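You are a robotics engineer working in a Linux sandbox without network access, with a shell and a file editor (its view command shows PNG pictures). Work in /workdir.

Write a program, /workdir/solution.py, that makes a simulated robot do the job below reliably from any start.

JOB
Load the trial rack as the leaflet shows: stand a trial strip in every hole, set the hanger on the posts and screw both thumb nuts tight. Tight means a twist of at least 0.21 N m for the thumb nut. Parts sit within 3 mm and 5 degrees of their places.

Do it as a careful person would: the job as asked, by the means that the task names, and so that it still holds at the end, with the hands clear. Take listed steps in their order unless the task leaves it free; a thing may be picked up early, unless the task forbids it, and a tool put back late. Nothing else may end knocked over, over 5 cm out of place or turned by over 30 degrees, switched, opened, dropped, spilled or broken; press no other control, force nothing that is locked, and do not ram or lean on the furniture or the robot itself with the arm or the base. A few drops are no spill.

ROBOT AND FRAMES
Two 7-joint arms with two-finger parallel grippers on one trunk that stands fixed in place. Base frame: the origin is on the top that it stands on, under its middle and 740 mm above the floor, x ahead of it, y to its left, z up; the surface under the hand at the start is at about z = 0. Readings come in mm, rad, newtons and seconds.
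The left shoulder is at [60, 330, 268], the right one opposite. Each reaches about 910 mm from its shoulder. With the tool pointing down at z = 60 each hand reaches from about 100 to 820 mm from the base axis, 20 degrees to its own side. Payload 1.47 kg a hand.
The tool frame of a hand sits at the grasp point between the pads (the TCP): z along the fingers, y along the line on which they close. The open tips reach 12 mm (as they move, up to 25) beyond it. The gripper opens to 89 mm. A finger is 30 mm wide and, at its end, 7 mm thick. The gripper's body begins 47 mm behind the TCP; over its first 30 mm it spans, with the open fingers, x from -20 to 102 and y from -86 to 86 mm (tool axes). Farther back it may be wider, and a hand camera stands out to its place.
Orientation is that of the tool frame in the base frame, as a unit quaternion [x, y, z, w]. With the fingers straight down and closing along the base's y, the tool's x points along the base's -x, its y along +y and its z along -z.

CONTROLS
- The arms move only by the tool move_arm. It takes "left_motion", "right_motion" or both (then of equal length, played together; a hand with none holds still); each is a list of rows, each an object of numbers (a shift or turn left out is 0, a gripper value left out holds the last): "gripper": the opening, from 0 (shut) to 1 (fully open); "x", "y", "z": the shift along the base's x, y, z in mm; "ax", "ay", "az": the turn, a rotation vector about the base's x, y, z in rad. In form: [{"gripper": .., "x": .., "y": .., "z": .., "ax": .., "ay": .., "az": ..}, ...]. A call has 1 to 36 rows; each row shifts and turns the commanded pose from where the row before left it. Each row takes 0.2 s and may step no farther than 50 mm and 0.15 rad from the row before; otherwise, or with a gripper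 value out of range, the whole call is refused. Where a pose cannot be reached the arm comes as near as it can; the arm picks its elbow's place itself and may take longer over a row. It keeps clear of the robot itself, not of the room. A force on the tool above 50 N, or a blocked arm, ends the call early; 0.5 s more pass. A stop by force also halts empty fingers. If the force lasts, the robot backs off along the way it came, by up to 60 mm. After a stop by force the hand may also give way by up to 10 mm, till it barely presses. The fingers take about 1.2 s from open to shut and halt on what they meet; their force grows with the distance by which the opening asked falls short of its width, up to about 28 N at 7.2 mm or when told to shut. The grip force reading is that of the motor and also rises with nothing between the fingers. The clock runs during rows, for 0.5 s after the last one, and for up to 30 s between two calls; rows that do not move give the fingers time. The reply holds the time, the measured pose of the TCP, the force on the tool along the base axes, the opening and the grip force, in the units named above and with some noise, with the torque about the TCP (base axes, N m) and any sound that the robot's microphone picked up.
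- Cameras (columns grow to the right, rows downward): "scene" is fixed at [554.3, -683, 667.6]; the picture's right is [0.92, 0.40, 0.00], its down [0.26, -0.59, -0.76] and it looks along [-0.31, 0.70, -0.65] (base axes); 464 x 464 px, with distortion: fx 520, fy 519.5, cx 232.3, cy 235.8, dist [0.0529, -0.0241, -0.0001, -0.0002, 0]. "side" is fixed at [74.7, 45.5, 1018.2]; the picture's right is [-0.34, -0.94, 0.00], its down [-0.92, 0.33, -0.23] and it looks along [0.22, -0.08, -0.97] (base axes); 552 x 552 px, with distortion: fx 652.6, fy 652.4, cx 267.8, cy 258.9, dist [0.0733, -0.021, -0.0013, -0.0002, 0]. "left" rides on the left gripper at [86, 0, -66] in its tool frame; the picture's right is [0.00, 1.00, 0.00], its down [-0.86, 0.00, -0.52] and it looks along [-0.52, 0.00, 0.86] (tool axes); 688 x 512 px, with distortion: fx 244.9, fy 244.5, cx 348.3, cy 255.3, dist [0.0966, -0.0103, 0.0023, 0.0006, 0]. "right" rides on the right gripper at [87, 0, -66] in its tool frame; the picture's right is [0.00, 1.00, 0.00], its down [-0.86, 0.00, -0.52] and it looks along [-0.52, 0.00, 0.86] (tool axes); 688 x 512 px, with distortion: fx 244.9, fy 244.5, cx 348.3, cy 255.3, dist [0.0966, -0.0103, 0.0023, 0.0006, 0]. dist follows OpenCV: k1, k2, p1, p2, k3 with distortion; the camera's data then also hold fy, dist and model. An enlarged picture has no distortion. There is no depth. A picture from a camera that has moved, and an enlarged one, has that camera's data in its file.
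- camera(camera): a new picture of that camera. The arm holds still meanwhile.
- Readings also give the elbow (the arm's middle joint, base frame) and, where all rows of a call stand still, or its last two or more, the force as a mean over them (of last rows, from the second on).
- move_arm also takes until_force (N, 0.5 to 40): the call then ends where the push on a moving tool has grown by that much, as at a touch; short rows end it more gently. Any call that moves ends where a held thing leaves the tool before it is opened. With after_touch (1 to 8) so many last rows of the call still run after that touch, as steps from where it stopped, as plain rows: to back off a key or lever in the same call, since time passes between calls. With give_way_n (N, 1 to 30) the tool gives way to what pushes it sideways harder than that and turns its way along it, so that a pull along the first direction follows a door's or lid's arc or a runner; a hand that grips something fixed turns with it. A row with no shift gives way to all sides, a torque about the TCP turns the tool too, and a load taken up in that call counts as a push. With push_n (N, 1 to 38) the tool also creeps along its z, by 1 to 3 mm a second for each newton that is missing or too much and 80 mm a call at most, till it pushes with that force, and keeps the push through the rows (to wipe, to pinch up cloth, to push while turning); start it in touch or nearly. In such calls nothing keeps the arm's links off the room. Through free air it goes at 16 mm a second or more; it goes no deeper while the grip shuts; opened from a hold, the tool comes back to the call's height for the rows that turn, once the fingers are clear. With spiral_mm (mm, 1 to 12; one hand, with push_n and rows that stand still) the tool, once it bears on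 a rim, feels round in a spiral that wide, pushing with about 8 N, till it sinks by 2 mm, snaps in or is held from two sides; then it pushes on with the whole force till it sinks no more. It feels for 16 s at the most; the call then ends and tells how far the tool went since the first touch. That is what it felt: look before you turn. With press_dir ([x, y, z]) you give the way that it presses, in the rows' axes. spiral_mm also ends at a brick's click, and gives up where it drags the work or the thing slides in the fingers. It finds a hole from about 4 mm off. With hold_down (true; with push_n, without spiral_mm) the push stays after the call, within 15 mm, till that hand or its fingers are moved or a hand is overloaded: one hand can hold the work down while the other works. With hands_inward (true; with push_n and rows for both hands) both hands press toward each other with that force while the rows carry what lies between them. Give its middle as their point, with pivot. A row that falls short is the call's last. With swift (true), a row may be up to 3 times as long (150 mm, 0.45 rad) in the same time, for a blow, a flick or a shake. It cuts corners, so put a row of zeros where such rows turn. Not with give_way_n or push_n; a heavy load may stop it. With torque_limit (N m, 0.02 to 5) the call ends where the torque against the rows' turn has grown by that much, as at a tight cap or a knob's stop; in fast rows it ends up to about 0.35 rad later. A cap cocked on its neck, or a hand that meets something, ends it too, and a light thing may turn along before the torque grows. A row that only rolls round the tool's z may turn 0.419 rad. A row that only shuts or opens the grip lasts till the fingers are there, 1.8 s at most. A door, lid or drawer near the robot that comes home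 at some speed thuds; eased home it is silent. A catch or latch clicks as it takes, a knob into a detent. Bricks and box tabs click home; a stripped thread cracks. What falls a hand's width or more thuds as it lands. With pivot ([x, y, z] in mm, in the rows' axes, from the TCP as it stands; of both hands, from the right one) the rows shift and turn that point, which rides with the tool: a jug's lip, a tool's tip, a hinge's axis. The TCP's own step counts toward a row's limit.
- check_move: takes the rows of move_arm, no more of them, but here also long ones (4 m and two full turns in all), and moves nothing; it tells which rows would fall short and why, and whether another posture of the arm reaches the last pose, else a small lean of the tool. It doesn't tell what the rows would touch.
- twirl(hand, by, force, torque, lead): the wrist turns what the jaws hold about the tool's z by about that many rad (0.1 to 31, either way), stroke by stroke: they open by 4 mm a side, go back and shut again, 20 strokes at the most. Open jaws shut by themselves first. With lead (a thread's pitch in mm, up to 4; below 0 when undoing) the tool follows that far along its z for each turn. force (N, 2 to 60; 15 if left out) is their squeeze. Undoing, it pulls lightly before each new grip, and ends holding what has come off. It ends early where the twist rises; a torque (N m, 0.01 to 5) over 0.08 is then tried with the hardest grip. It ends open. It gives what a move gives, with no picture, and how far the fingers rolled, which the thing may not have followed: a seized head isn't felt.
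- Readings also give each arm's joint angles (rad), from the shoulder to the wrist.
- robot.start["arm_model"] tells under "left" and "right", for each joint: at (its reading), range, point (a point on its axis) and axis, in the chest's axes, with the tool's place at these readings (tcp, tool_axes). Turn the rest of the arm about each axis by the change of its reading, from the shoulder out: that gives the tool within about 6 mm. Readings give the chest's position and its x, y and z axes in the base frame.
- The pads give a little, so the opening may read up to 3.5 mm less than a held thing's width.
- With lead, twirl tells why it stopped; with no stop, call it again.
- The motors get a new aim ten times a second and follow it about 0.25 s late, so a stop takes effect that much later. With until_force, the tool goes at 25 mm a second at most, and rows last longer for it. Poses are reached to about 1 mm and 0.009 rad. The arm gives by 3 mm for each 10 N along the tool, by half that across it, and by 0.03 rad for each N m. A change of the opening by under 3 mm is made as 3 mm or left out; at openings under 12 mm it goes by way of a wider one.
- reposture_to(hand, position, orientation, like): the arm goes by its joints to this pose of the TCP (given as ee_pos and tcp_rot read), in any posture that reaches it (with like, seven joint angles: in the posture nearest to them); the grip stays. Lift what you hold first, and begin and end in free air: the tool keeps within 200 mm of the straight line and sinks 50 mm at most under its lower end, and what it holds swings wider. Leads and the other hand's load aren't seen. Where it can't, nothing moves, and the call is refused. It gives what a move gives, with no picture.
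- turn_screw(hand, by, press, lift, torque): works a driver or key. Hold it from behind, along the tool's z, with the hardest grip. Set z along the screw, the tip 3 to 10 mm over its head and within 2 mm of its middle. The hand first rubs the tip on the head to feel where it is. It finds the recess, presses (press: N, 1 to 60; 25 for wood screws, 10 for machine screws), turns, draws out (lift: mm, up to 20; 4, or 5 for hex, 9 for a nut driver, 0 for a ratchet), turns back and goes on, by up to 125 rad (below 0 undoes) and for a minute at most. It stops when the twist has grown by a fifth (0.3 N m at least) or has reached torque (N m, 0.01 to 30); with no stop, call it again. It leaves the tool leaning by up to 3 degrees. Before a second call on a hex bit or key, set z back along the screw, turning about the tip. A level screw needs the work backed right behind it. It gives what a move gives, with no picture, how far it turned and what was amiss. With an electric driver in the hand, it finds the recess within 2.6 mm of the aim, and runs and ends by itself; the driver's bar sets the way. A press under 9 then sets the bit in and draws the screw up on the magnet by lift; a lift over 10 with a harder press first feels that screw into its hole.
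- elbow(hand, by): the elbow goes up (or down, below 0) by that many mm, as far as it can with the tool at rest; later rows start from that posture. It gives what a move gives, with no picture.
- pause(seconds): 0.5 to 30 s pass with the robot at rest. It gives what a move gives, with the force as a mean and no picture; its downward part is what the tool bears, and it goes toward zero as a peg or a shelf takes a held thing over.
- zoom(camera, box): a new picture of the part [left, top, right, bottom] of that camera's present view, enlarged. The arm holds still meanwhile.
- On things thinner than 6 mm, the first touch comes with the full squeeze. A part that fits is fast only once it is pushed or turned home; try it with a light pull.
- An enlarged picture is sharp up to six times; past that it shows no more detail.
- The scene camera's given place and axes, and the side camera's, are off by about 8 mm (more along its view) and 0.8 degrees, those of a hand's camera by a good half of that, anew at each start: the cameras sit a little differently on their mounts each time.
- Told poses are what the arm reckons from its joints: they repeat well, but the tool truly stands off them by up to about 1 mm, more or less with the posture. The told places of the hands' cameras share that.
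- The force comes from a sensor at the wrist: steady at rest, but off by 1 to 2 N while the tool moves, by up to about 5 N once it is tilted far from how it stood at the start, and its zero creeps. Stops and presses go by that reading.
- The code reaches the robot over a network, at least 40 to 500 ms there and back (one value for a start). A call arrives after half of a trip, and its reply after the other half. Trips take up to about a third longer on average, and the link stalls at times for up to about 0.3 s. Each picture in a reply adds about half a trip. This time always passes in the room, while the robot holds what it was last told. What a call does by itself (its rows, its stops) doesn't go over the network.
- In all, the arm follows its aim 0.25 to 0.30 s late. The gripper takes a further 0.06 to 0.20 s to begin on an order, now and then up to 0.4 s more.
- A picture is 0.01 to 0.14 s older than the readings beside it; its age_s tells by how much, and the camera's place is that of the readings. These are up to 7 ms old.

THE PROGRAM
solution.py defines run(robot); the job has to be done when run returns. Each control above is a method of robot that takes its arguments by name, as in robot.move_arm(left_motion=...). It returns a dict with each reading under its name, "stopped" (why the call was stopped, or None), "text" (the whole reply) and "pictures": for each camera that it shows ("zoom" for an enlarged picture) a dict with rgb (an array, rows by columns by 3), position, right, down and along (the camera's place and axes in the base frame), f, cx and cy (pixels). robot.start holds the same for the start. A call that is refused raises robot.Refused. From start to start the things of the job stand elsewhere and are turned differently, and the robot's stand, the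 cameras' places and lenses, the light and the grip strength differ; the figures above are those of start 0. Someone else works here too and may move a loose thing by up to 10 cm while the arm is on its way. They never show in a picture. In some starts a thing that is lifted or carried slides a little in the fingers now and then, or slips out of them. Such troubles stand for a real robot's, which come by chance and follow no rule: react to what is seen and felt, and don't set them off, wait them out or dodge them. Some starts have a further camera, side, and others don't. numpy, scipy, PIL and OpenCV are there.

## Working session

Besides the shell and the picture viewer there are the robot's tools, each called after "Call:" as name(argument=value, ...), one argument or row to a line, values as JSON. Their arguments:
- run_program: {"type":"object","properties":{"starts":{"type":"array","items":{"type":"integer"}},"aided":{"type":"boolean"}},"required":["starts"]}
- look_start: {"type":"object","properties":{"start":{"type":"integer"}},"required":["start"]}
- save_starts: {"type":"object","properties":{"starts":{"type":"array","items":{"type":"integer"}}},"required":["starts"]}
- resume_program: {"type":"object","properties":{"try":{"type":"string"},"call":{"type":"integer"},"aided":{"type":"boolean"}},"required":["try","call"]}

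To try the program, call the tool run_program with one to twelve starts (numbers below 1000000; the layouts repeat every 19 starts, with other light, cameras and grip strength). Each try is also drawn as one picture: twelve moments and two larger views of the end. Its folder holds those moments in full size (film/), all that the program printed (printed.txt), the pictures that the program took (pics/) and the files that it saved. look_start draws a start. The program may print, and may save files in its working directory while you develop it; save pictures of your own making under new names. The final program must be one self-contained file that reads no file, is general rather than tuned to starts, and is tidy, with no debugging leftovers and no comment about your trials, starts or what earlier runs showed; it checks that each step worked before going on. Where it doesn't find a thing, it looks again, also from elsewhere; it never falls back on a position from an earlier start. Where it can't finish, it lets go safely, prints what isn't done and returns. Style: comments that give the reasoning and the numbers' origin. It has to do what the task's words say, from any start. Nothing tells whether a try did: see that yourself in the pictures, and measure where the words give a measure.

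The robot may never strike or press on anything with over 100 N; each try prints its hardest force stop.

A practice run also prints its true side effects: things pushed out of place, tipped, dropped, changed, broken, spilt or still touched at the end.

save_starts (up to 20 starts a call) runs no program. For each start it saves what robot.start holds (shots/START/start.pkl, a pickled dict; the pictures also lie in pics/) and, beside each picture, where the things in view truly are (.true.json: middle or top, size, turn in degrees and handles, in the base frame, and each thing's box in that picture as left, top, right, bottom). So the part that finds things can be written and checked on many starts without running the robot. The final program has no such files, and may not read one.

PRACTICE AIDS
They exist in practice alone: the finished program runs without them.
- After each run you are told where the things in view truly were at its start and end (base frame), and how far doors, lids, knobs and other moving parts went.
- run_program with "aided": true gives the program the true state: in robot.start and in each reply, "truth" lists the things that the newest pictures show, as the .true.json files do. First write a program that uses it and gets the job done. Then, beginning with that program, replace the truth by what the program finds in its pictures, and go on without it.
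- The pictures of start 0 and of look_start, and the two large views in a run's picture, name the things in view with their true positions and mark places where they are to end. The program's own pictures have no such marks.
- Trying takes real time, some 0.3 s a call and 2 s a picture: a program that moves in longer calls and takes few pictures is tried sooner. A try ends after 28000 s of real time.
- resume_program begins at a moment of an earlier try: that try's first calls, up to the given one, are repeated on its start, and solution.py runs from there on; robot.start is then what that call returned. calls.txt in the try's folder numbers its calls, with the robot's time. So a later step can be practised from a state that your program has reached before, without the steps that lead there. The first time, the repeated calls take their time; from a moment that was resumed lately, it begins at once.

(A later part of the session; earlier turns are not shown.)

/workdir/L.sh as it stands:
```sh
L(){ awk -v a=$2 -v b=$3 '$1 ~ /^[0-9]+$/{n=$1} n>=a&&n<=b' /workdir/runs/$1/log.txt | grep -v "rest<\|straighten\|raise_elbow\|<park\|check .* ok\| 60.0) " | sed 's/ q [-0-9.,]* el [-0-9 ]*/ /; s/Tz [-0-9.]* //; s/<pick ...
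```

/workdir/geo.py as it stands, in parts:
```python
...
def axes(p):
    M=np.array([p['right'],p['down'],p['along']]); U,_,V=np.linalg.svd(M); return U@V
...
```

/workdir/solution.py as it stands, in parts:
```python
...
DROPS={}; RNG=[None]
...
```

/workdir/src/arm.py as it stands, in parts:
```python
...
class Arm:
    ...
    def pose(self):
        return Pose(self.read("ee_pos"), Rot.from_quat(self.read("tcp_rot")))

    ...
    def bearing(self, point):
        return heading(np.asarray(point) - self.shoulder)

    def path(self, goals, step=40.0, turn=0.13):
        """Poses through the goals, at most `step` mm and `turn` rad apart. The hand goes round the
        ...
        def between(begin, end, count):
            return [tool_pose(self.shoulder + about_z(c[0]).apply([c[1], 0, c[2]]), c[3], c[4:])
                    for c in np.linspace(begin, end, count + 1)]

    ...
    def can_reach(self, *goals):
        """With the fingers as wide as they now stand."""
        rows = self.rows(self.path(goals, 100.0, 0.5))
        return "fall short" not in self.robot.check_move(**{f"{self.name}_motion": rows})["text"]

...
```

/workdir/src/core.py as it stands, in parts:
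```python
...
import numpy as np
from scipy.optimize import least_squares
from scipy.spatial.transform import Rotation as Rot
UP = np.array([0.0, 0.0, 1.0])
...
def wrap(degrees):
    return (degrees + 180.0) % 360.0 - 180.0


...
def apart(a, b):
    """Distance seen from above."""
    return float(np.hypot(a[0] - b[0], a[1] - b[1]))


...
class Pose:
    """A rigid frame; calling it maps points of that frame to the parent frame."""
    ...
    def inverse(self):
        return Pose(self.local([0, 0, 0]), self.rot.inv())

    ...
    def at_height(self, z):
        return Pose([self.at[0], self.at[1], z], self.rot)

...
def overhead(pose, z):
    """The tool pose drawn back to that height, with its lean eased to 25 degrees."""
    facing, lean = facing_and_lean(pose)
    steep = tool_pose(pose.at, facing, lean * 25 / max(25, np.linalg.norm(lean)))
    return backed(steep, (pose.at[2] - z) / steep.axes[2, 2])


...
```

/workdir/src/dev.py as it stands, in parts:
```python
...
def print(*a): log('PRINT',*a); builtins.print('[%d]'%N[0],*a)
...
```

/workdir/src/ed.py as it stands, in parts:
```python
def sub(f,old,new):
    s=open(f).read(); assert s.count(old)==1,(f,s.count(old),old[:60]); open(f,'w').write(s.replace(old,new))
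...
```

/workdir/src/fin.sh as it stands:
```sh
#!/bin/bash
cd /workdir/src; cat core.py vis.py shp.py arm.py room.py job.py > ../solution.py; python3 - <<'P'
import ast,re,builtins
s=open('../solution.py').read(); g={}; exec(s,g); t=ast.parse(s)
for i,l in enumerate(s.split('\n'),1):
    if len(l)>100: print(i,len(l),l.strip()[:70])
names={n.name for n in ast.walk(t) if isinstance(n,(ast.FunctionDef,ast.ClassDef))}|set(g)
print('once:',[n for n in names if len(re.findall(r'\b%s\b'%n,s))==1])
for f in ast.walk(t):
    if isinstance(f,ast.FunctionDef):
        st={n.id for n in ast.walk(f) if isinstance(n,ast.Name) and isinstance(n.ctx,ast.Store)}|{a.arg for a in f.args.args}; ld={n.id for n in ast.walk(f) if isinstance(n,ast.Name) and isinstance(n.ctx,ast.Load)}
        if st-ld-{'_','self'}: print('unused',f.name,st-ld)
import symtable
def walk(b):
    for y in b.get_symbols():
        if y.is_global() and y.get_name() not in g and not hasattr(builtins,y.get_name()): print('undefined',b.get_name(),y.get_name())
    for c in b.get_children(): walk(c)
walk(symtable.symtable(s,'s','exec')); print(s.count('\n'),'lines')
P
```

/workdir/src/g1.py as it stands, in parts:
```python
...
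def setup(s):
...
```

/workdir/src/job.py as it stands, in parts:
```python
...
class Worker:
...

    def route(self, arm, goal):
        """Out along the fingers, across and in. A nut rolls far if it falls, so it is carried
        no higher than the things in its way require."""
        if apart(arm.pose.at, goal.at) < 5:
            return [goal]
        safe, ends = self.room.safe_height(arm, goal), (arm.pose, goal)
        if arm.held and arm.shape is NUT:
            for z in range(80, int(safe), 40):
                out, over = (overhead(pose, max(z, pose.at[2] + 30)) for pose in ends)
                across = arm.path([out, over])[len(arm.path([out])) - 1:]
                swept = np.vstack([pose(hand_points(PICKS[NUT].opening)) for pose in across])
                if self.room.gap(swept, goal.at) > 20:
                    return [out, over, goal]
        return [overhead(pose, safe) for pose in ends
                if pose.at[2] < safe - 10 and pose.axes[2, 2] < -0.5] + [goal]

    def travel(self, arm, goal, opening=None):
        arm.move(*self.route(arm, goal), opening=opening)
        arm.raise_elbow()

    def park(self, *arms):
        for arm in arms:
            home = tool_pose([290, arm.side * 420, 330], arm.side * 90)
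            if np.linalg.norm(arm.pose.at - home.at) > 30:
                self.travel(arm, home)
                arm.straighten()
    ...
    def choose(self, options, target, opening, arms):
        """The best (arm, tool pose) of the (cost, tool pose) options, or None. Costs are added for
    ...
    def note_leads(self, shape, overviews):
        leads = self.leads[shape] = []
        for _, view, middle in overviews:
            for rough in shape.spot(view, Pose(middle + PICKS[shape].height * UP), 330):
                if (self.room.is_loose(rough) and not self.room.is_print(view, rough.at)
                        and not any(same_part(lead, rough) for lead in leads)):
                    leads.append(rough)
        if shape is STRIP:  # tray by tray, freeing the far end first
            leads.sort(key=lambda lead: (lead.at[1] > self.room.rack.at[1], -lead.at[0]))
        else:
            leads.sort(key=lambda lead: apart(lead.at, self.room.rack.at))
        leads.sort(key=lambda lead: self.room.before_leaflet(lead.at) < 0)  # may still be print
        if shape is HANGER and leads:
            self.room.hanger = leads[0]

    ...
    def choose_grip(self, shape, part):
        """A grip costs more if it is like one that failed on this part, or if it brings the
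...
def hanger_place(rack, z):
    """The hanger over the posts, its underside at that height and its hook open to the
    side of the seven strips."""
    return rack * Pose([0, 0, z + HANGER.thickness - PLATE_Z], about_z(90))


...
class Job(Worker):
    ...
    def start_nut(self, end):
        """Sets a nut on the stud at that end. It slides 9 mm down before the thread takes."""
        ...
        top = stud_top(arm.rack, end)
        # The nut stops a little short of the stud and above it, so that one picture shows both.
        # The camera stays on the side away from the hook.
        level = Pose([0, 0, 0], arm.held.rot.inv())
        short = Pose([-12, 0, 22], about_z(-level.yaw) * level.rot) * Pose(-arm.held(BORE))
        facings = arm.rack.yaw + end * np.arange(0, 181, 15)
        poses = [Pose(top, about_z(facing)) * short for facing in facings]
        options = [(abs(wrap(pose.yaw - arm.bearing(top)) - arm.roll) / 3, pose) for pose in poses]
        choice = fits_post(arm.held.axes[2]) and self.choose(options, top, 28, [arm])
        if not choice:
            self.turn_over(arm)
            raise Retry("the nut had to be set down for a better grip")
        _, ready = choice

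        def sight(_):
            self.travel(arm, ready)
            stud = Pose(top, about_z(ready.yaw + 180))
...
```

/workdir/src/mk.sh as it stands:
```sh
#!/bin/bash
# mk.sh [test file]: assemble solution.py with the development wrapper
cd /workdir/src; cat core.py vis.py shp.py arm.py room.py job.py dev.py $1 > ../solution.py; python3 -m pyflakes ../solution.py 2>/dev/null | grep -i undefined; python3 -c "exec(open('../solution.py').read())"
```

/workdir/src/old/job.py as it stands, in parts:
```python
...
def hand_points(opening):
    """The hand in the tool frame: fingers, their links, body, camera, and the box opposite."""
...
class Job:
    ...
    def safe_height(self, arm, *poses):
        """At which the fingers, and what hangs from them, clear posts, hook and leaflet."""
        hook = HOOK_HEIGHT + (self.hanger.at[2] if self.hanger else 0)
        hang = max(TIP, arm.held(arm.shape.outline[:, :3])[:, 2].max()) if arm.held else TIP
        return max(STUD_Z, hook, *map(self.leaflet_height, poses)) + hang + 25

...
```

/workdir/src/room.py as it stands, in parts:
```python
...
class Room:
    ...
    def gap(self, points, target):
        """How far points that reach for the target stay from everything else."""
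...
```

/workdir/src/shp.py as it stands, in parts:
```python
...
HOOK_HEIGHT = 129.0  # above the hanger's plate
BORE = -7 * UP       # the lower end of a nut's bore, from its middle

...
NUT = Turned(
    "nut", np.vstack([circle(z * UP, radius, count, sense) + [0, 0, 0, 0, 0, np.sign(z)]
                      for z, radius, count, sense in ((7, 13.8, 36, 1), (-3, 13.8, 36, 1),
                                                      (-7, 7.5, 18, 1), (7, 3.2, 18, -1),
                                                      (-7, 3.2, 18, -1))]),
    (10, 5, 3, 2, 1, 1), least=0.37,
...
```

Call:
run_program(
  starts=[135,139,140,143,144,145,148,149],
  aided=true,
)

```text
start 135: the program ran to its end; ended at 1059 s after 504 calls; force stops 0; side effects: trial nut on the floor; picture: runs/034_start135/film.png
truly, at the start (base frame, mm): trial strip middle [201.0, 216.0, 14.0], turned -88.0 degrees; trial strip middle [228.0, 211.0, 14.0], turned -88.0 degrees; trial strip middle [263.0, 214.0, 14.0], turned -91.0 degrees; trial strip middle [300.0, 217.0, 14.0], turned -83.0 degrees; trial strip middle [334.0, 217.0, 14.0], turned -87.0 degrees; trial strip middle [368.0, 211.0, 14.0], turned -89.0 degrees; trial strip middle [402.0, 220.0, 14.0], turned -85.0 degrees; trial strip middle [205.0, -261.0, 14.0], turned -98.0 degrees; trial strip middle [246.0, -254.0, 14.0], turned -97.0 degrees; trial strip middle [283.0, -255.0, 14.0], turned -89.0 degrees; trial strip middle [312.0, -254.0, 14.0], turned -92.0 degrees; trial strip middle [352.0, -254.0, 14.0], turned -91.0 degrees; trial strip middle [385.0, -253.0, 14.0], turned -90.0 degrees; rack hanger middle [204.0, -51.0, 66.0], turned 86.0 degrees; thumb nut middle [234.0, 103.0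, 7.0], turned -36.0 degrees; thumb nut middle [112.0, -82.0, 7.0], turned -27.0 degrees
truly, at the end (base frame, mm): trial strip middle [182.0, 222.0, 6.0], turned -170.0 degrees; trial strip middle [232.0, 216.0, 14.0], turned -77.0 degrees; trial strip middle [263.0, 214.0, 14.0], turned -91.0 degrees; trial strip middle [300.0, 217.0, 14.0], turned -83.0 degrees; trial strip middle [334.0, 217.0, 14.0], turned -87.0 degrees; trial strip middle [368.0, 211.0, 14.0], turned -89.0 degrees; trial strip middle [402.0, 220.0, 14.0], turned -85.0 degrees; trial strip middle [205.0, -261.0, 14.0], turned -98.0 degrees; trial strip middle [246.0, -254.0, 14.0], turned -97.0 degrees; trial strip middle [283.0, -255.0, 14.0], turned -89.0 degrees; trial strip middle [312.0, -254.0, 14.0], turned -92.0 degrees; trial strip middle [352.0, -254.0, 14.0], turned -91.0 degrees; trial strip middle [315.0, -75.0, 60.0], turned -145.0 degrees; rack hanger middle [304.0, -21.0, 178.0], turned -90.0 degrees; thumb nut middle [278.0, 76.0, -727.0], turned -91.0 degrees; thumb nut middle [305.0, 73.0, 122.0], turned 19.0 degrees
[171] DROP nut 5 of 10 [253.  88. 240.]
[171] Trying again: the part slipped out of the left hand.
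[502] GIVEUP no nut was found that could be picked up
real 1133 s

start 139: the program ran to its end; ended at 1320 s after 709 calls; force stops 0; side effects: filter grid was pushed out of place; filter nut was pushed out of place; picture: runs/034_start139/film.png
truly, at the start (base frame, mm): trial strip middle [256.0, 165.0, 14.0], turned -94.0 degrees; trial strip middle [291.0, 157.0, 14.0], turned -89.0 degrees; trial strip middle [316.0, 162.0, 14.0], turned -89.0 degrees; trial strip middle [355.0, 164.0, 14.0], turned -88.0 degrees; trial strip middle [384.0, 166.0, 14.0], turned -87.0 degrees; trial strip middle [418.0, 161.0, 14.0], turned -89.0 degrees; trial strip middle [452.0, 170.0, 14.0], turned -85.0 degrees; trial strip middle [251.0, -312.0, 14.0], turned -95.0 degrees; trial strip middle [299.0, -308.0, 14.0], turned -93.0 degrees; trial strip middle [333.0, -305.0, 14.0], turned -89.0 degrees; trial strip middle [367.0, -303.0, 14.0], turned -95.0 degrees; trial strip middle [401.0, -303.0, 14.0], turned -95.0 degrees; trial strip middle [435.0, -303.0, 14.0], turned -90.0 degrees; rack hanger middle [230.0, -100.0, 66.0], turned -89.0 degrees; thumb nut middle [259.0, 41.0, 7.0], turned 20.0 degrees; thumb nut middle [159.0, -91.0, 7.0], turned 71.0 degrees
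truly, at the end (base frame, mm): trial strip middle [256.0, 165.0, 14.0], turned -94.0 degrees; trial strip middle [291.0, 157.0, 14.0], turned -89.0 degrees; trial strip middle [316.0, 162.0, 14.0], turned -89.0 degrees; trial strip middle [355.0, 164.0, 14.0], turned -88.0 degrees; trial strip middle [384.0, 166.0, 14.0], turned -87.0 degrees; trial strip middle [418.0, 161.0, 14.0], turned -89.0 degrees; trial strip middle [452.0, 170.0, 14.0], turned -85.0 degrees; trial strip middle [251.0, -312.0, 14.0], turned -95.0 degrees; trial strip middle [321.0, -314.0, 14.0], turned -54.0 degrees; trial strip middle [342.0, -303.0, 14.0], turned -62.0 degrees; trial strip middle [377.0, -302.0, 14.0], turned -67.0 degrees; trial strip middle [425.0, -296.0, 6.0], turned -12.0 degrees; trial strip middle [366.0, -126.0, 60.0], turned -95.0 degrees; rack hanger middle [355.0, -71.0, 178.0], turned -90.0 degrees; thumb nut middle [238.0, -587.0, 7.0], turned 76.0 degrees; thumb nut middle [355.0, 22.0, 122.0], turned 33.0 degrees
[171] DROP nut 10 of 11 [366.  22. 179.]
[171] Trying again: the part slipped out of the left hand.
[364] Trying again: the nut is not where it was seen.
[398] Trying again: the nut had to be set down for a better grip.
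[426] Trying again: the nut was not gripped squarely.
[460] DROP nut 8 of 17 [296. -82. 298.]
[460] Trying again: the part slipped out of the right hand.
[707] GIVEUP no nut was found that could be picked up
real 1365 s

start 140: the program ran to its end; ended at 808 s after 458 calls; force stops 0; side effects: none; picture: runs/034_start140/film.png
truly, at the start (base frame, mm): trial strip middle [248.0, 264.0, 14.0], turned -91.0 degrees; trial strip middle [282.0, 261.0, 14.0], turned -90.0 degrees; trial strip middle [308.0, 265.0, 14.0], turned -88.0 degrees; trial strip middle [350.0, 268.0, 14.0], turned -85.0 degrees; trial strip middle [384.0, 267.0, 14.0], turned -87.0 degrees; trial strip middle [418.0, 261.0, 14.0], turned -89.0 degrees; trial strip middle [452.0, 270.0, 14.0], turned -85.0 degrees; trial strip middle [248.0, -209.0, 14.0], turned -91.0 degrees; trial strip middle [277.0, -205.0, 14.0], turned -98.0 degrees; trial strip middle [333.0, -205.0, 14.0], turned -89.0 degrees; trial strip middle [367.0, -203.0, 14.0], turned -95.0 degrees; trial strip middle [401.0, -203.0, 14.0], turned -95.0 degrees; trial strip middle [435.0, -203.0, 14.0], turned -90.0 degrees; rack hanger middle [251.0, 37.0, 66.0], turned -89.0 degrees; thumb nut middle [196.0, 195.0, 7.0], turned -29.0 degrees; thumb nut middle [489.0, -77.0, 7.0], turned -12.0 degrees
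truly, at the end (base frame, mm): trial strip middle [248.0, 264.0, 14.0], turned -91.0 degrees; trial strip middle [282.0, 261.0, 14.0], turned -90.0 degrees; trial strip middle [308.0, 265.0, 14.0], turned -88.0 degrees; trial strip middle [350.0, 268.0, 14.0], turned -85.0 degrees; trial strip middle [384.0, 267.0, 14.0], turned -87.0 degrees; trial strip middle [418.0, 261.0, 14.0], turned -89.0 degrees; trial strip middle [452.0, 270.0, 14.0], turned -85.0 degrees; trial strip middle [248.0, -209.0, 14.0], turned -91.0 degrees; trial strip middle [277.0, -205.0, 14.0], turned -98.0 degrees; trial strip middle [333.0, -205.0, 14.0], turned -89.0 degrees; trial strip middle [367.0, -203.0, 14.0], turned -95.0 degrees; trial strip middle [401.0, -203.0, 14.0], turned -95.0 degrees; trial strip middle [365.0, -26.0, 60.0], turned -133.0 degrees; rack hanger middle [355.0, 29.0, 178.0], turned -90.0 degrees; thumb nut middle [354.0, 122.0, 122.0], turned -29.0 degrees; thumb nut middle [523.0, 163.0, 13.0], turned 176.0 degrees
[163] DROP nut 7 of 15 [449.  13. 240.]
[163] Trying again: the part slipped out of the right hand.
[455] GIVEUP no nut was found that could be picked up
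real 938 s

start 143: the program ran to its end; ended at 883 s after 458 calls; force stops 0; side effects: none; picture: runs/034_start143/film.png
truly, at the start (base frame, mm): trial strip middle [248.0, 314.0, 14.0], turned -91.0 degrees; trial strip middle [282.0, 311.0, 14.0], turned -90.0 degrees; trial strip middle [316.0, 312.0, 14.0], turned -89.0 degrees; trial strip middle [350.0, 318.0, 14.0], turned -85.0 degrees; trial strip middle [384.0, 317.0, 14.0], turned -87.0 degrees; trial strip middle [417.0, 309.0, 14.0], turned -88.0 degrees; trial strip middle [452.0, 320.0, 14.0], turned -85.0 degrees; trial strip middle [249.0, -160.0, 14.0], turned -100.0 degrees; trial strip middle [299.0, -158.0, 14.0], turned -93.0 degrees; trial strip middle [333.0, -155.0, 14.0], turned -89.0 degrees; trial strip middle [367.0, -153.0, 14.0], turned -95.0 degrees; trial strip middle [401.0, -153.0, 14.0], turned -95.0 degrees; trial strip middle [435.0, -153.0, 14.0], turned -90.0 degrees; rack hanger middle [205.0, 54.0, 66.0], turned 64.0 degrees; thumb nut middle [377.0, 429.0, 7.0], turned 70.0 degrees; thumb nut middle [462.0, 88.0, 7.0], turned -5.0 degrees
truly, at the end (base frame, mm): trial strip middle [248.0, 314.0, 14.0], turned -91.0 degrees; trial strip middle [282.0, 311.0, 14.0], turned -90.0 degrees; trial strip middle [316.0, 312.0, 14.0], turned -89.0 degrees; trial strip middle [350.0, 318.0, 14.0], turned -85.0 degrees; trial strip middle [384.0, 317.0, 14.0], turned -87.0 degrees; trial strip middle [417.0, 309.0, 14.0], turned -88.0 degrees; trial strip middle [452.0, 320.0, 14.0], turned -85.0 degrees; trial strip middle [249.0, -160.0, 14.0], turned -100.0 degrees; trial strip middle [299.0, -158.0, 14.0], turned -93.0 degrees;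 trial strip middle [333.0, -155.0, 14.0], turned -89.0 degrees; trial strip middle [367.0, -153.0, 14.0], turned -95.0 degrees; trial strip middle [401.0, -153.0, 14.0], turned -95.0 degrees; trial strip middle [365.0, 25.0, 60.0], turned -168.0 degrees; rack hanger middle [354.0, 79.0, 178.0], turned -90.0 degrees; thumb nut middle [354.0, 172.0, 122.0], turned 23.0 degrees; thumb nut middle [354.0, -14.0, 122.0], turned 122.0 degrees
[158] DROP nut 13 of 15 [343. 172. 180.]
[158] Trying again: the part slipped out of the left hand.
[327] Trying again: the nut is not where it was seen.
[359] DROP nut 8 of 15 [320.  55. 296.]
[359] Trying again: the part slipped out of the left hand.
real 1047 s

start 144: the program ran to its end; ended at 1197 s after 687 calls; force stops 0; side effects: none; picture: runs/034_start144/film.png
truly, at the start (base frame, mm): trial strip middle [198.0, 214.0, 14.0], turned -91.0 degrees; trial strip middle [232.0, 211.0, 14.0], turned -90.0 degrees; trial strip middle [266.0, 212.0, 14.0], turned -89.0 degrees; trial strip middle [300.0, 218.0, 14.0], turned -85.0 degrees; trial strip middle [334.0, 217.0, 14.0], turned -87.0 degrees; trial strip middle [368.0, 211.0, 14.0], turned -89.0 degrees; trial strip middle [402.0, 220.0, 14.0], turned -85.0 degrees; trial strip middle [215.0, -258.0, 14.0], turned -93.0 degrees; trial strip middle [256.0, -255.0, 14.0], turned -94.0 degrees; trial strip middle [283.0, -255.0, 14.0], turned -89.0 degrees; trial strip middle [311.0, -255.0, 14.0], turned -92.0 degrees; trial strip middle [351.0, -253.0, 14.0], turned -95.0 degrees; trial strip middle [400.0, -256.0, 14.0], turned -87.0 degrees; rack hanger middle [158.0, 11.0, 66.0], turned -93.0 degrees; thumb nut middle [129.0, 209.0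, 7.0], turned 160.0 degrees; thumb nut middle [40.0, -147.0, 7.0], turned 57.0 degrees
truly, at the end (base frame, mm): trial strip middle [198.0, 214.0, 14.0], turned -91.0 degrees; trial strip middle [232.0, 211.0, 14.0], turned -90.0 degrees; trial strip middle [266.0, 212.0, 14.0], turned -89.0 degrees; trial strip middle [300.0, 218.0, 14.0], turned -85.0 degrees; trial strip middle [334.0, 217.0, 14.0], turned -87.0 degrees; trial strip middle [368.0, 211.0, 14.0], turned -89.0 degrees; trial strip middle [402.0, 220.0, 14.0], turned -85.0 degrees; trial strip middle [215.0, -258.0, 14.0], turned -93.0 degrees; trial strip middle [256.0, -255.0, 14.0], turned -94.0 degrees; trial strip middle [283.0, -255.0, 14.0], turned -89.0 degrees; trial strip middle [311.0, -255.0, 14.0], turned -92.0 degrees; trial strip middle [351.0, -253.0, 14.0], turned -95.0 degrees; trial strip middle [316.0, -74.0, 60.0], turned -176.0 degrees; rack hanger middle [304.0, -20.0, 178.0], turned -91.0 degrees; thumb nut middle [310.0, -91.0, 67.0], turned -17.0 degrees; thumb nut middle [305.0, 74.0, 122.0], turned -23.0 degrees
[163] DROP nut 15 of 21 [284.  75. 239.]
[163] Trying again: the part slipped out of the left hand.
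[376] Trying again: the nut had to be set down for a better grip.
[409] Trying again: the nut had to be set down for a better grip.
[440] DROP nut 9 of 18 [225. -52. 297.]
[440] Trying again: the part slipped out of the right hand.
[685] GIVEUP no nut was found that could be picked up
real 1252 s

start 145: the program ran to its end; ended at 1123 s after 576 calls; force stops 0; side effects: none; picture: runs/034_start145/film.png
truly, at the start (base frame, mm): trial strip middle [248.0, 264.0, 14.0], turned -91.0 degrees; trial strip middle [282.0, 261.0, 14.0], turned -90.0 degrees; trial strip middle [316.0, 262.0, 14.0], turned -89.0 degrees; trial strip middle [350.0, 268.0, 14.0], turned -85.0 degrees; trial strip middle [384.0, 267.0, 14.0], turned -87.0 degrees; trial strip middle [418.0, 261.0, 14.0], turned -89.0 degrees; trial strip middle [452.0, 270.0, 14.0], turned -85.0 degrees; trial strip middle [265.0, -208.0, 14.0], turned -93.0 degrees; trial strip middle [299.0, -208.0, 14.0], turned -93.0 degrees; trial strip middle [333.0, -205.0, 14.0], turned -89.0 degrees; trial strip middle [367.0, -203.0, 14.0], turned -95.0 degrees; trial strip middle [401.0, -203.0, 14.0], turned -95.0 degrees; trial strip middle [451.0, -204.0, 14.0], turned -86.0 degrees; rack hanger middle [134.0, -104.0, 66.0], turned 16.0 degrees; thumb nut middle [221.0, 145.0, 7.0], turned 170.0 degrees; thumb nut middle [411.0, -284.0, 7.0], turned -107.0 degrees
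truly, at the end (base frame, mm): trial strip middle [247.0, 264.0, 14.0], turned -94.0 degrees; trial strip middle [282.0, 291.0, 14.0], turned -88.0 degrees; trial strip middle [316.0, 262.0, 14.0], turned -89.0 degrees; trial strip middle [350.0, 268.0, 14.0], turned -85.0 degrees; trial strip middle [384.0, 267.0, 14.0], turned -87.0 degrees; trial strip middle [418.0, 261.0, 14.0], turned -89.0 degrees; trial strip middle [452.0, 270.0, 14.0], turned -85.0 degrees; trial strip middle [265.0, -208.0, 14.0], turned -93.0 degrees; trial strip middle [299.0, -208.0, 14.0], turned -93.0 degrees; trial strip middle [333.0, -205.0, 14.0], turned -89.0 degrees; trial strip middle [367.0, -203.0, 14.0], turned -95.0 degrees; trial strip middle [401.0, -203.0, 14.0], turned -95.0 degrees; trial strip middle [367.0, -24.0, 60.0], turned -136.0 degrees; rack hanger middle [356.0, 30.0, 178.0], turned -90.0 degrees; thumb nut middle [356.0, 123.0, 122.0], turned -139.0 degrees; thumb nut middle [355.0, -63.0, 122.0], turned -134.0 degrees
[124] Trying again: the part slipped out of the right hand.
[203] DROP nut 8 of 12 [345. 120. 239.]
[203] Trying again: the part slipped out of the left hand.
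[408] DROP nut 9 of 15 [ 378. -123.  240.]
[408] Trying again: the part slipped out of the right hand.
real 1286 s

start 148: the program ran to its end; ended at 1108 s after 542 calls; force stops 0; side effects: none; picture: runs/034_start148/film.png
truly, at the start (base frame, mm): trial strip middle [198.0, 164.0, 14.0], turned -91.0 degrees; trial strip middle [231.0, 159.0, 14.0], turned -89.0 degrees; trial strip middle [266.0, 162.0, 14.0], turned -89.0 degrees; trial strip middle [300.0, 168.0, 14.0], turned -85.0 degrees; trial strip middle [336.0, 166.0, 14.0], turned -91.0 degrees; trial strip middle [368.0, 161.0, 14.0], turned -89.0 degrees; trial strip middle [402.0, 170.0, 14.0], turned -85.0 degrees; trial strip middle [215.0, -308.0, 14.0], turned -93.0 degrees; trial strip middle [249.0, -308.0, 14.0], turned -93.0 degrees; trial strip middle [283.0, -305.0, 14.0], turned -89.0 degrees; trial strip middle [311.0, -307.0, 14.0], turned -93.0 degrees; trial strip middle [351.0, -303.0, 14.0], turned -95.0 degrees; trial strip middle [385.0, -303.0, 14.0], turned -90.0 degrees; rack hanger middle [171.0, -41.0, 66.0], turned 97.0 degrees; thumb nut middle [363.0, 303.0, 7.0], turned -29.0 degrees; thumb nut middle [69.0, -163.0, 7.0], turned -72.0 degrees
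truly, at the end (base frame, mm): trial strip middle [198.0, 164.0, 14.0], turned -91.0 degrees; trial strip middle [231.0, 159.0, 14.0], turned -89.0 degrees; trial strip middle [266.0, 162.0, 14.0], turned -89.0 degrees; trial strip middle [300.0, 168.0, 14.0], turned -85.0 degrees; trial strip middle [336.0, 166.0, 14.0], turned -91.0 degrees; trial strip middle [368.0, 161.0, 14.0], turned -89.0 degrees; trial strip middle [402.0, 170.0, 14.0], turned -85.0 degrees; trial strip middle [215.0, -308.0, 14.0], turned -93.0 degrees; trial strip middle [249.0, -308.0, 14.0], turned -93.0 degrees; trial strip middle [283.0, -305.0, 14.0], turned -89.0 degrees; trial strip middle [311.0, -307.0, 14.0], turned -93.0 degrees; trial strip middle [351.0, -303.0, 14.0], turned -95.0 degrees; trial strip middle [315.0, -124.0, 60.0], turned 109.0 degrees; rack hanger middle [305.0, -70.0, 178.0], turned -90.0 degrees; thumb nut middle [304.0, -162.0, 122.0], turned -49.0 degrees; thumb nut middle [305.0, 24.0, 122.0], turned 101.0 degrees
[170] DROP nut 10 of 15 [273.  14. 238.]
[170] Trying again: the part slipped out of the right hand.
[191] Trying again: the nut is not where it was seen.
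[227] Trying again: the nut had to be set down for a better grip.
[259] Trying again: the nut had to be set down for a better grip.
[278] Trying again: the nut is not where it was seen.
[420] DROP nut 14 of 26 [402.  57. 296.]
[420] Trying again: the part slipped out of the left hand.
real 1275 s

start 149: the program ran to its end; ended at 2502 s after 1555 calls; force stops 0; side effects: trial nut on the floor; picture: runs/034_start149/film.png
truly, at the start (base frame, mm): trial strip middle [147.0, 113.0, 14.0], turned -91.0 degrees; trial strip middle [182.0, 111.0, 14.0], turned -90.0 degrees; trial strip middle [216.0, 112.0, 14.0], turned -89.0 degrees; trial strip middle [250.0, 118.0, 14.0], turned -85.0 degrees; trial strip middle [284.0, 117.0, 14.0], turned -87.0 degrees; trial strip middle [318.0, 111.0, 14.0], turned -89.0 degrees; trial strip middle [352.0, 120.0, 14.0], turned -85.0 degrees; trial strip middle [170.0, -359.0, 14.0], turned -92.0 degrees; trial strip middle [199.0, -358.0, 14.0], turned -93.0 degrees; trial strip middle [238.0, -355.0, 14.0], turned -84.0 degrees; trial strip middle [267.0, -353.0, 14.0], turned -95.0 degrees; trial strip middle [301.0, -353.0, 14.0], turned -95.0 degrees; trial strip middle [355.0, -353.0, 14.0], turned -83.0 degrees; rack hanger middle [140.0, -55.0, 66.0], turned -90.0 degrees; thumb nut middle [69.0, -217.0, 7.0], turned 76.0 degrees; thumb nut middle [377.0, -177.0, 7.0], turned -99.0 degrees
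truly, at the end (base frame, mm): trial strip middle [147.0, 113.0, 14.0], turned -91.0 degrees; trial strip middle [182.0, 111.0, 14.0], turned -90.0 degrees; trial strip middle [216.0, 112.0, 14.0], turned -89.0 degrees; trial strip middle [250.0, 118.0, 14.0], turned -85.0 degrees; trial strip middle [284.0, 117.0, 14.0], turned -87.0 degrees; trial strip middle [318.0, 111.0, 14.0], turned -89.0 degrees; trial strip middle [352.0, 120.0, 14.0], turned -85.0 degrees; trial strip middle [170.0, -359.0, 14.0], turned -92.0 degrees; trial strip middle [199.0, -358.0, 14.0], turned -93.0 degrees; trial strip middle [238.0, -355.0, 14.0], turned -84.0 degrees; trial strip middle [267.0, -353.0, 14.0], turned -95.0 degrees; trial strip middle [301.0, -353.0, 14.0], turned -95.0 degrees; trial strip middle [266.0, -174.0, 60.0], turned 90.0 degrees; rack hanger middle [255.0, -119.0, 178.0], turned -90.0 degrees; thumb nut middle [528.0, 1314.0, -733.0], turned 8.0 degrees; thumb nut middle [239.0, -34.0, 122.0], turned -19.0 degrees
[174] DROP nut 24 of 25 [240. -28. 179.]
[174] Trying again: the part slipped out of the right hand.
[421] Trying again: the nut did not go into place.
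[638] Trying again: the nut did not go into place.
[819] Trying again: the nut did not go into place.
[1038] Trying again: the nut did not go into place.
[1043] Trying again: the part slipped out of the right hand.
[1148] Trying again: the nut had to be set down for a better grip.
[1176] Trying again: the part slipped out of the left hand.
[1293] Trying again: the part slipped out of the left hand.
[1552] GIVEUP no nut was found that could be picked up
real 2596 s
```

```bash
cd /workdir; . ./L.sh; L 034_start139 460 710 150 | grep -v "ZOOM\|overviews\|T trial\|tighten" | head -60; ls runs/034_start139/film | tr '\n' ' '
```

```text
PRINT DROP nut 8 of 17 [296. -82. 298.]
PRINT Trying again: the part slipped out of the right hand.
464 922 L move<travel<find_nut [ 353.3 -163.9 209.4] -87.0 [0.2 0. ] F -0.3 0.9 0.5 op 36.9 
 T thumb nut (238.0, -587.0, 7.0) 76.0 0
 fit nut [ 347. -162. 130.91] yaw 0.0 d [-6.66 2.42 5.91 0. 0. 0. ] share 0.13
469 932 R grip<choose<look_at<inspect<parts [ 289.8 -419.9 329.7] -89.8 [0.2 0.3] F 0.0 0.2 0.0 op 88.9 
471 940 R move<travel<look_at<inspect<parts [ 173.5 -115.9 333.8] 173.1 [-0.1 -0.1] F -0.1 0.1 0.1 op 88.9 
472 941 R move<travel<look_at<inspect<parts [128.8 -97. 333.4] -149.7 [0.1 0.1] F -0.1 0.1 -0.1 op 88.9 
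476 950 R move<travel<look_at<inspect<parts [ 259.2 -166.3 333.5] -53.4 [ 0.3 -0.2] F 0.1 0.2 0.0 op 88.9 
477 952 R move<travel<look_at<inspect<parts [ 274.5 -182. 333.8] -89.8 [-0. 0.3] F -0.5 0.2 0.0 op 88.9 
482 962 R move<travel<look_at<inspect<parts [127.5 71.3 333.8] 149.6 [-0.3 0.2] F -0.2 0.4 0.0 op 88.9 
487 973 L grip<choose<look_at<inspect<parts [289.9 419.6 330.4] 89.8 [ 0.3 -0.2] F -0.1 0.5 0.6 op 88.9 
489 975 L move<travel<look_at<inspect<parts [288.6 280.8 334.5] 120.1 [0. 0.3] F -0.2 0.6 0.4 op 88.9 
493 984 L move<travel<look_at<inspect<parts [219.7 149. 334.3] -143.6 [ 0.4 -0. ] F -0.3 0.6 0.5 op 88.9 
494 986 L move<travel<look_at<inspect<parts [203.9 135.4 333.6] 179.9 [0.2 0.1] F -0.2 0.5 0.4 op 88.9 
499 994 L move<travel<look_at<inspect<parts [418.7 334.2 333.4] 15.2 [0.1 0. ] F 0.2 1.0 0.8 op 88.9 
505 1001 R move<travel<look_at<inspect<parts [ 396.2 -427.3 333.2] -135.1 [0.1 0. ] F -0.2 0.3 -0.1 op 88.9 
509 1009 R move<travel<look_at<inspect<parts [ 439.9 -350. 334. ] 74.7 [0.1 0.1] F -0.2 0.2 -0.1 op 88.9 
 best [ 559.7 -502.54 24.52] yaw -55.1 tilt 103.9 to 47 share 0.15 next 92 0.14
 best [ 589.7 -545.74 37.92] yaw -66.7 tilt 109.0 to -176 share 0.23 next 21 0.19
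513 1017 R move<travel<look_at<inspect<parts [ 592.1 -363.9 333.7] 14.7 [-0.2 -0. ] F -0.4 0.4 -0.3 op 88.9 
 leads nut [[372, 133, 9], [598, -285, 9], [590, -488, 9]] [ -0.04 159.62]
537 1044 L move<travel<look_at<inspect<parts [287. 278.7 333.5] 119.9 [ 0.3 -0. ] F -0.7 0.5 0.2 op 88.9 
541 1054 L move<travel<look_at<inspect<parts [218.6 147.3 333.8] -143.4 [ 0.2 -0.2] F -0.4 0.8 0.3 op 88.9 
542 1055 L move<travel<look_at<inspect<parts [203.5 133.2 334.1] -179.8 [-0.1 0.1] F -0.4 0.7 0.4 op 88.9 
547 1065 L move<travel<look_at<inspect<parts [415.5 331.3 334.5] 14.8 [-0.2 -0. ] F -0.4 0.7 0.5 op 88.9 
553 1071 R move<travel<look_at<inspect<parts [ 399.6 -329.5 334.3] -105.1 [-0. -0.3] F -0.3 0.4 -0.3 op 88.9 
557 1079 R move<travel<look_at<inspect<parts [ 399.5 -241.3 333.8] 104.8 [ 0. -0.3] F -0.2 0.2 -0.2 op 88.9 
 best [ 586.18 -341.25 -2.31] yaw 120.5 tilt 128.6 to -112 share 0.19 next 76 0.18
561 1087 R move<travel<look_at<inspect<parts [ 537.6 -394.7 334.7] -45.0 [0. 0.1] F -0.1 0.2 -0.1 op 88.9 
565 1092 R move<travel<look_at<inspect<parts [ 395.9 -426.9 333.6] -135.1 [-0. 0.1] F -0.3 0.2 -0.2 op 88.9 
569 1099 R move<travel<look_at<inspect<parts [ 440.3 -350.7 334.5] 75.0 [0. 0.2] F -0.1 0.1 0.3 op 88.9 
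 best [ 557.73 -490.1 44.74] yaw -56.6 tilt 153.1 to 172 share 0.15 next 106 0.15
 best [ 585.61 -535.82 54.52] yaw -11.3 tilt 49.1 to 49 share 0.18 next 105 0.14
573 1107 R move<travel<look_at<inspect<parts [ 592.2 -362.6 333.6] 15.1 [-0.1 -0.1] F -0.3 0.4 -0.1 op 88.9 
 leads nut [[306, -50, 9], [427, -48, 9], [309, 115, 9], [418, 111, 9], [567, -298, 9]] [ -0.04 159.62]
603 1153 R move<travel<look_at<inspect<parts [ 163.8 -131.4 333.9] 173.7 [0. 0.5] F -0.2 0.5 0.0 op 88.9 
604 1155 R move<travel<look_at<inspect<parts [ 159.5 -134. 333.7] -149.7 [ 0.1 -0.1] F -0.2 0.3 0.1 op 88.9 
609 1160 R move<travel<look_at<inspect<parts [159.5 34.7 333.8] 149.9 [ 0.1 -0.1] F -0.4 -0.1 0.1 op 88.9 
613 1168 R move<travel<look_at<inspect<parts [ 366.2 -242.3 334. ] -44.9 [ 0.4 -0. ] F -0.1 0.3 0.0 op 88.9 
617 1172 R move<travel<look_at<inspect<parts [ 573.3 -133.7 334.8] -30.3 [ 0. -0.] F -0.3 0.2 0.0 op 88.9 
621 1178 R move<travel<look_at<inspect<parts [427.4 121.8 334.2] 89.8 [-0. -0.2] F -0.3 0.2 0.0 op 88.9 
 best [325.38 -50.76 -4.19] yaw -62.1 tilt 27.0 to -100 share 0.19 next 145 0.16
627 1191 L move<travel<look_at<inspect<parts [308.8 285.3 333.3] 90.1 [ 0. -0.] F -0.6 1.1 0.0 op 88.9 
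631 1200 L move<travel<look_at<inspect<parts [145.8 116.7 333.9] -173.0 [ 0. -0.1] F -0.4 1.0 -0.1 op 88.9 
632 1201 L move<travel<look_at<inspect<parts [140.2 114.9 333.8] 179.8 [ 0.1 -0.1] F -0.4 1.0 -0.1 op 88.9 
636 1208 L move<travel<look_at<inspect<parts [455. 199.1 334.2] 30.4 [ 0. -0.] F -0.5 0.8 -0.1 op 88.9 
640 1212 L move<travel<look_at<inspect<parts [268. 248.7 333.8] 75.3 [ 0.3 -0. ] F -0.9 1.1 -0.4 op 88.9 
644 1220 L move<travel<look_at<inspect<parts [224.2 172.1 333.9] -134.6 [ 0.2 -0.2] F -0.5 1.1 -0.2 op 88.9 
 best [425.31 -4.54 10.59] yaw -147.7 tilt 52.6 to -105 share 0.30 next 154 0.15
649 1230 L move<travel<look_at<inspect<parts [462.1 308.4 333.5] 14.6 [-0.1 -0. ] F -0.7 1.1 0.0 op 88.9 
655 1237 R move<travel<look_at<inspect<parts [ 367.7 -343.3 334.2] -105.2 [ 0.1 -0.2] F -0.4 0.3 0.0 op 88.9 
659 1246 R move<travel<look_at<inspect<parts [ 368.8 -252.7 333.8] 105.1 [0. 0.3] F -0.4 0.2 -0.2 op 88.9 
 best [ 588.09 -336.73 8.77] yaw -175.8 tilt 85.6 to -171 share 0.20 next 115 0.19
663 1254 R move<travel<look_at<inspect<parts [ 506.1 -408.3 334.3] -45.0 [0. 0.1] F -0.1 0.2 -0.2 op 88.9 
 best [ 560.25 -293.97 3.11] yaw -0.7 tilt 61.8 to 2 share 0.19 next 128 0.16
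 leads nut [[340, 73, 9]] [ -0.04 159.62]
695 1298 L move<travel<look_at<inspect<parts [255.3 219.2 333.2] 120.2 [0.1 0.2] F -0.4 1.2 0.2 op 88.9 
700 1308 L move<travel<look_at<inspect<parts [145.8 133.8 333.4] -135.1 [ 0.1 -0.1] F -0.3 1.3 0.4 op 88.9 
705 1315 L move<travel<look_at<inspect<parts [385.2 271.8 333.8] 14.9 [-0. 0.1] F 0.0 0.9 0.3 op 88.9 
00_0s.png 01_42s.png 02_90s.png 03_142s.png 04_197s.png 05_277s.png 06_445s.png 07_618s.png 08_782s.png 09_922s.png 10_1136s.png 11_1320s.png 
```

View /workdir/runs/034_start139/film.png

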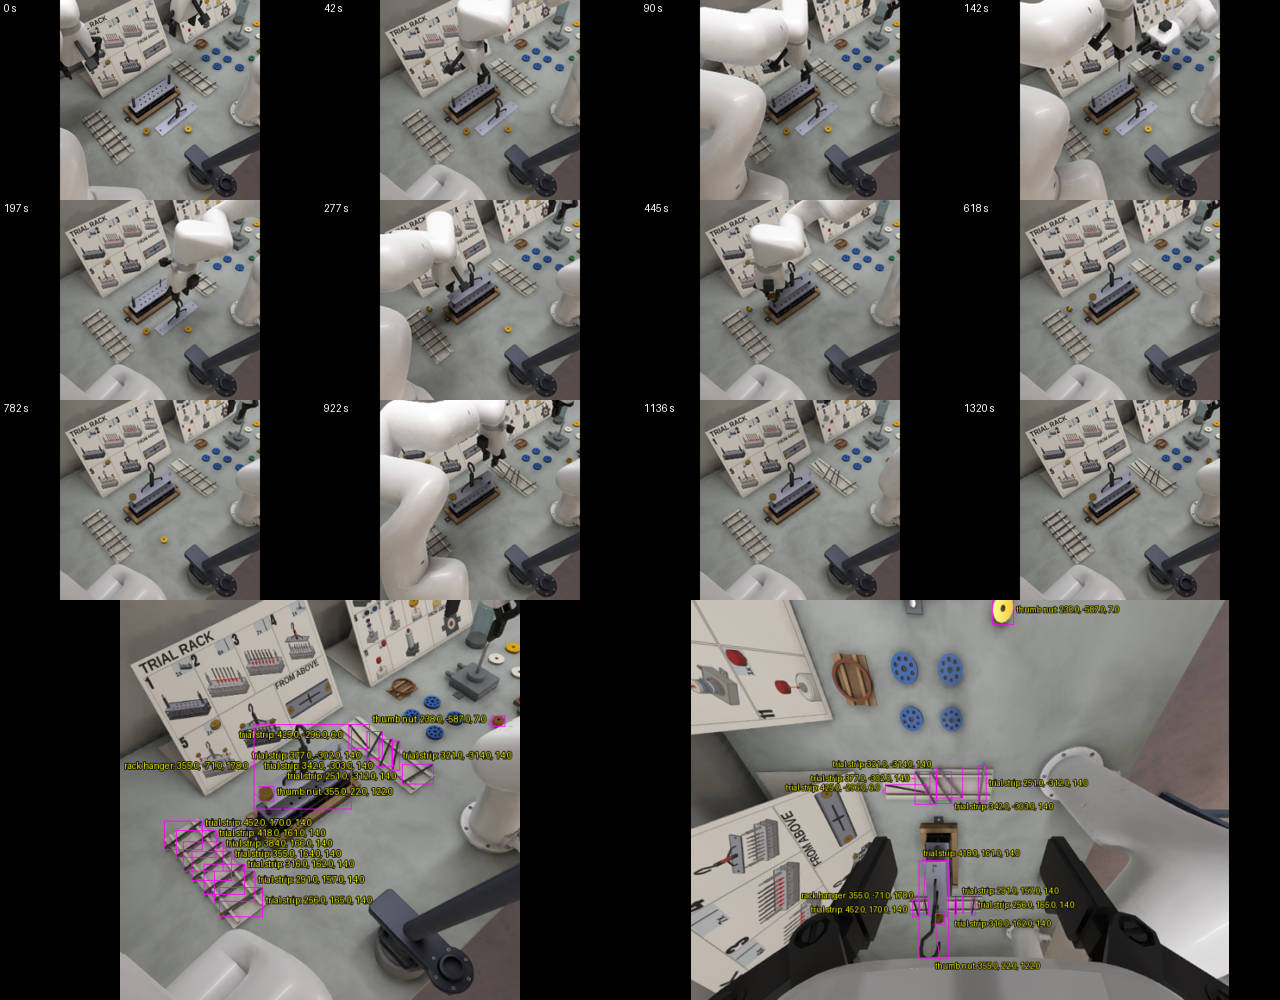

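```bash
cd /workdir/src; cat > e7.py <<'E'
from ed import *
between('job.py',"    def route(","    def travel(",'''    def route(self, arm, goal):
        """Out along the fingers, across and in."""
        if apart(arm.pose.at, goal.at) < 5:
            return [goal]
        safe = self.room.safe_height(arm, goal)
        if arm.held and arm.shape is NUT:
            low = self.low_route(arm, goal, safe)
            if arm.can_reach(*low):
                return low
        return [overhead(pose, safe) for pose in (arm.pose, goal)
                if pose.at[2] < safe - 10 and pose.axes[2, 2] < -0.5] + [goal]

    def low_route(self, arm, goal, safe):
        """The direct way, no higher than the things on it require: a nut rolls far if it falls.
        With the TCP at 65 mm, it passes over the trays and the other nut."""
        def lowest(pose):
            hand = pose.at_height(0)(hand_points(NUT_WIDTH))
            return next((z for z in np.arange(65, safe, 15)
                         if self.room.gap(hand + z * UP, goal.at) > 15), safe)

        poses = [arm.pose, *arm.path([goal.at_height(arm.pose.at[2])], step=25.0)]
        heights = maximum_filter1d([lowest(pose) for pose in poses], 3)
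        return [pose.at_height(z) for pose, z in zip(poses, heights)] + [goal]

''')
sub('core.py',"from scipy.optimize","from scipy.ndimage import maximum_filter1d\nfrom scipy.optimize")
sub('shp.py',"BORE = -7","NUT_WIDTH = 28.0\nBORE = -7")
sub('job.py',"self.choose(options, top, 28, [arm])","self.choose(options, top, NUT_WIDTH, [arm])")
sub('arm.py','''        rows = self.rows(self.path(goals, 100.0, 0.5))
''','''        path = self.path(goals, 100.0, 0.5)
        rows = self.rows(path[:-1:len(path) // 35 + 1] + path[-1:])  # thinned to fit one call
''')
sub('job.py','''        else:
            leads.sort(key=lambda lead: apart(lead.at, self.room.rack.at))
''','''        elif shape is NUT:  # the left one for the left post, which comes first
            leads.sort(key=lambda lead: -lead.at[1])
        else:
            leads.sort(key=lambda lead: apart(lead.at, self.room.rack.at))
''')
E
python3 e7.py; ./fin.sh | grep -v "undefined top"; ./mk.sh; cat > g2.py <<'E'
from g1 import *
import g1
class Stop(Exception): pass
for s in range(19):
    j,T,O=setup(s); j.room.hanger=hanger_place(j.room.rack,112); j.note_leads(NUT,O)
    N=sorted([k[1] for k in T if 'nut' in k[0]],key=lambda c:-c[1]); print(s,'rack',j.room.rack.at[:2],[min(int(apart(l.at,n)) for n in N) for l in j.leads[NUT]])
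    for a in j.arms: a.rack=j.room.rack; a.grip=lambda o:0
    for end,c in zip((1,-1),N):
        for a in j.arms: a.held=None
        p=Pose([*c[:2],7]); arm,goal=j.choose_grip(NUT,p); arm.held=goal.inverse()*p; arm.shape=NUT
        old=dict(arm.readings); arm.readings[arm.name+'_ee_pos']=goal.at; arm.readings[arm.name+'_tcp_rot']=goal.rot.as_quat()
        arm.readings[arm.name+'_joint angles']=[0]*6+[arm.roll_sense*np.radians(wrap(goal.yaw-arm.bearing(goal.at)))]
        def travel(arm,g):
            t=time.time(); r=j.route(arm,g); print('   ',arm.name[0],'(%d,%d) f%d>%d'%(*c[:2],goal.yaw,g.yaw),*[int(q.at[2]/10) for q in r],'%.1fs'%(time.time()-t)); raise Stop
        j.travel=travel
        try: j.start_nut(end)
        except Stop: pass
        arm.readings.update(old)
E
python3 g2.py
```

```text
once: ['__mul__', '__call__']
1428 lines
0 rack [356. -19.] [0, 102, 3, 207]
    r (217,-35) f45>0 8 9 18 21 23 23 23 23 17 0.0s
    r (572,-225) f-90>-75 23 23 21 20 17 12 9 11 18 18 18 20 20 18 0.0s
1 rack [304. -21.] [0, 3, 469, 521]
    l (148,144) f-45>0 6 8 9 9 18 20 20 20 17 0.0s
    r (109,-233) f45>0 6 8 12 12 12 12 12 14 18 20 20 18 0.0s
2 rack [306. -20.] [1, 1, 330, 547, 597]
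    l (234,103) f180>-179 11 17 18 20 20 17 0.0s
    r (112,-82) f0>0 6 6 8 9 9 18 21 23 23 23 17 0.0s
3 rack [356.  29.] [0, 1, 165, 397]
    l (194,128) f89>104 6 6 11 11 18 20 20 20 20 17 0.0s
    r (474,5) f15>0 18 21 23 23 23 23 23 17 0.0s
4 rack [356.  31.] [1, 2, 538]
    l (442,142) f0>0 8 11 20 20 20 20 17 0.0s
    r (90,-157) f-59>-89 6 6 6 6 6 6 6 6 6 11 18 20 20 20 20 17 0.0s
5 rack [306. -20.] [2, 2, 381, 494, 545]
    l (96,95) f-90>0 9 9 9 6 6 6 20 20 20 20 20 23 23 23 17 0.0s
    r (107,-183) f45>0 6 6 9 11 12 12 12 15 18 20 20 17 0.0s
6 rack [355. -69.] [2, 0, 588]
    l (259,41) f180>179 8 11 20 20 20 20 17 0.0s
    r (159,-91) f0>0 6 6 20 20 20 20 21 23 23 23 17 0.0s
7 rack [357.  29.] [3, 0, 313]
    l (196,195) f75>89 6 6 6 11 18 18 20 20 20 17 0.0s
    r (489,-77) f-165>179 8 8 11 18 20 20 20 17 0.0s
8 rack [355.  29.] [2, 1, 484]
    l (209,193) f59>0 6 6 6 6 9 17 17 18 20 20 17 0.0s
    l (437,85) f15>0 18 18 18 29 29 29 29 23 23 17 0.0s
9 rack [353. -19.] [0, 3, 138, 338]
    l (599,234) f90>59 29 29 26 24 21 18 15 12 9 17 18 18 18 20 20 18 0.0s
    l (460,-119) f-149>179 11 18 18 20 20 20 17 0.0s
10 rack [355.  78.] [2, 1, 427]
    l (377,428) f29>0 6 6 6 6 6 6 11 11 18 18 20 20 17 0.0s
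    l (462,87) f59>0 6 17 23 23 23 23 23 23 23 23 17 0.0s
11 rack [303. -21.] [4, 3, 487, 568, 619]
    r (129,209) f-30>0 6 6 6 6 6 8 11 18 18 20 20 17 0.0s
    r (40,-147) f150>-179 6 6 9 9 9 8 8 8 8 8 6 17 23 23 23 23 17 0.0s
12 rack [354.  32.] [4, 6, 269, 203]
    l (221,145) f29>74 6 6 11 18 18 20 20 20 17 0.0s
    r (411,-284) f0>0 6 6 6 6 6 11 11 18 18 20 20 17 0.0s
13 rack [ 307. -119.] [2, 5, 354]
    l (169,10) f-45>0 8 9 9 11 18 20 20 20 17 0.0s
    r (392,-218) f-45>-75 11 18 18 18 20 20 17 0.0s
14 rack [356.  80.] [3, 1, 452, 583]
    l (183,269) f14>0 6 6 8 11 11 17 18 20 20 18 0.0s
    l (140,49) f0>0 6 6 6 8 9 9 9 11 20 20 20 17 0.0s
15 rack [306. -69.] [4, 2, 481, 568]
    l (363,303) f0>0 6 6 6 6 6 6 6 6 6 11 11 18 18 20 20 17 0.0s
    r (69,-163) f75>0 6 6 6 6 6 21 21 21 21 21 23 23 23 17 0.0s
16 rack [ 254. -122.] [2, 3, 141, 167, 381]
    r (377,-177) f45>75 6 18 21 21 21 21 20 20 20 17 0.0s
    r (69,-217) f59>0 6 8 24 24 24 24 24 23 23 23 18 0.0s
17 rack [305. -71.] [1, 1, 400, 535]
    l (407,34) f-45>0 11 12 18 18 20 20 20 20 17 0.0s
    r (68,-180) f59>0 6 6 6 6 14 21 21 21 21 23 23 23 23 17 0.0s
18 rack [303. -19.] [2, 0, 237, 440]
    l (94,112) f-90>0 6 6 6 6 6 6 20 20 20 20 18 23 23 23 17 0.0s
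    l (428,-4) f45>0 6 18 21 23 23 23 23 23 23 17 0.0s
```

```bash
cd /workdir/src; ./mk.sh; grep -c "low_route" ../solution.py; grep -c "^def test\|DROPS" ../solution.py; ls ../runs | tail -1
```

```text
2
0
034_start149
```

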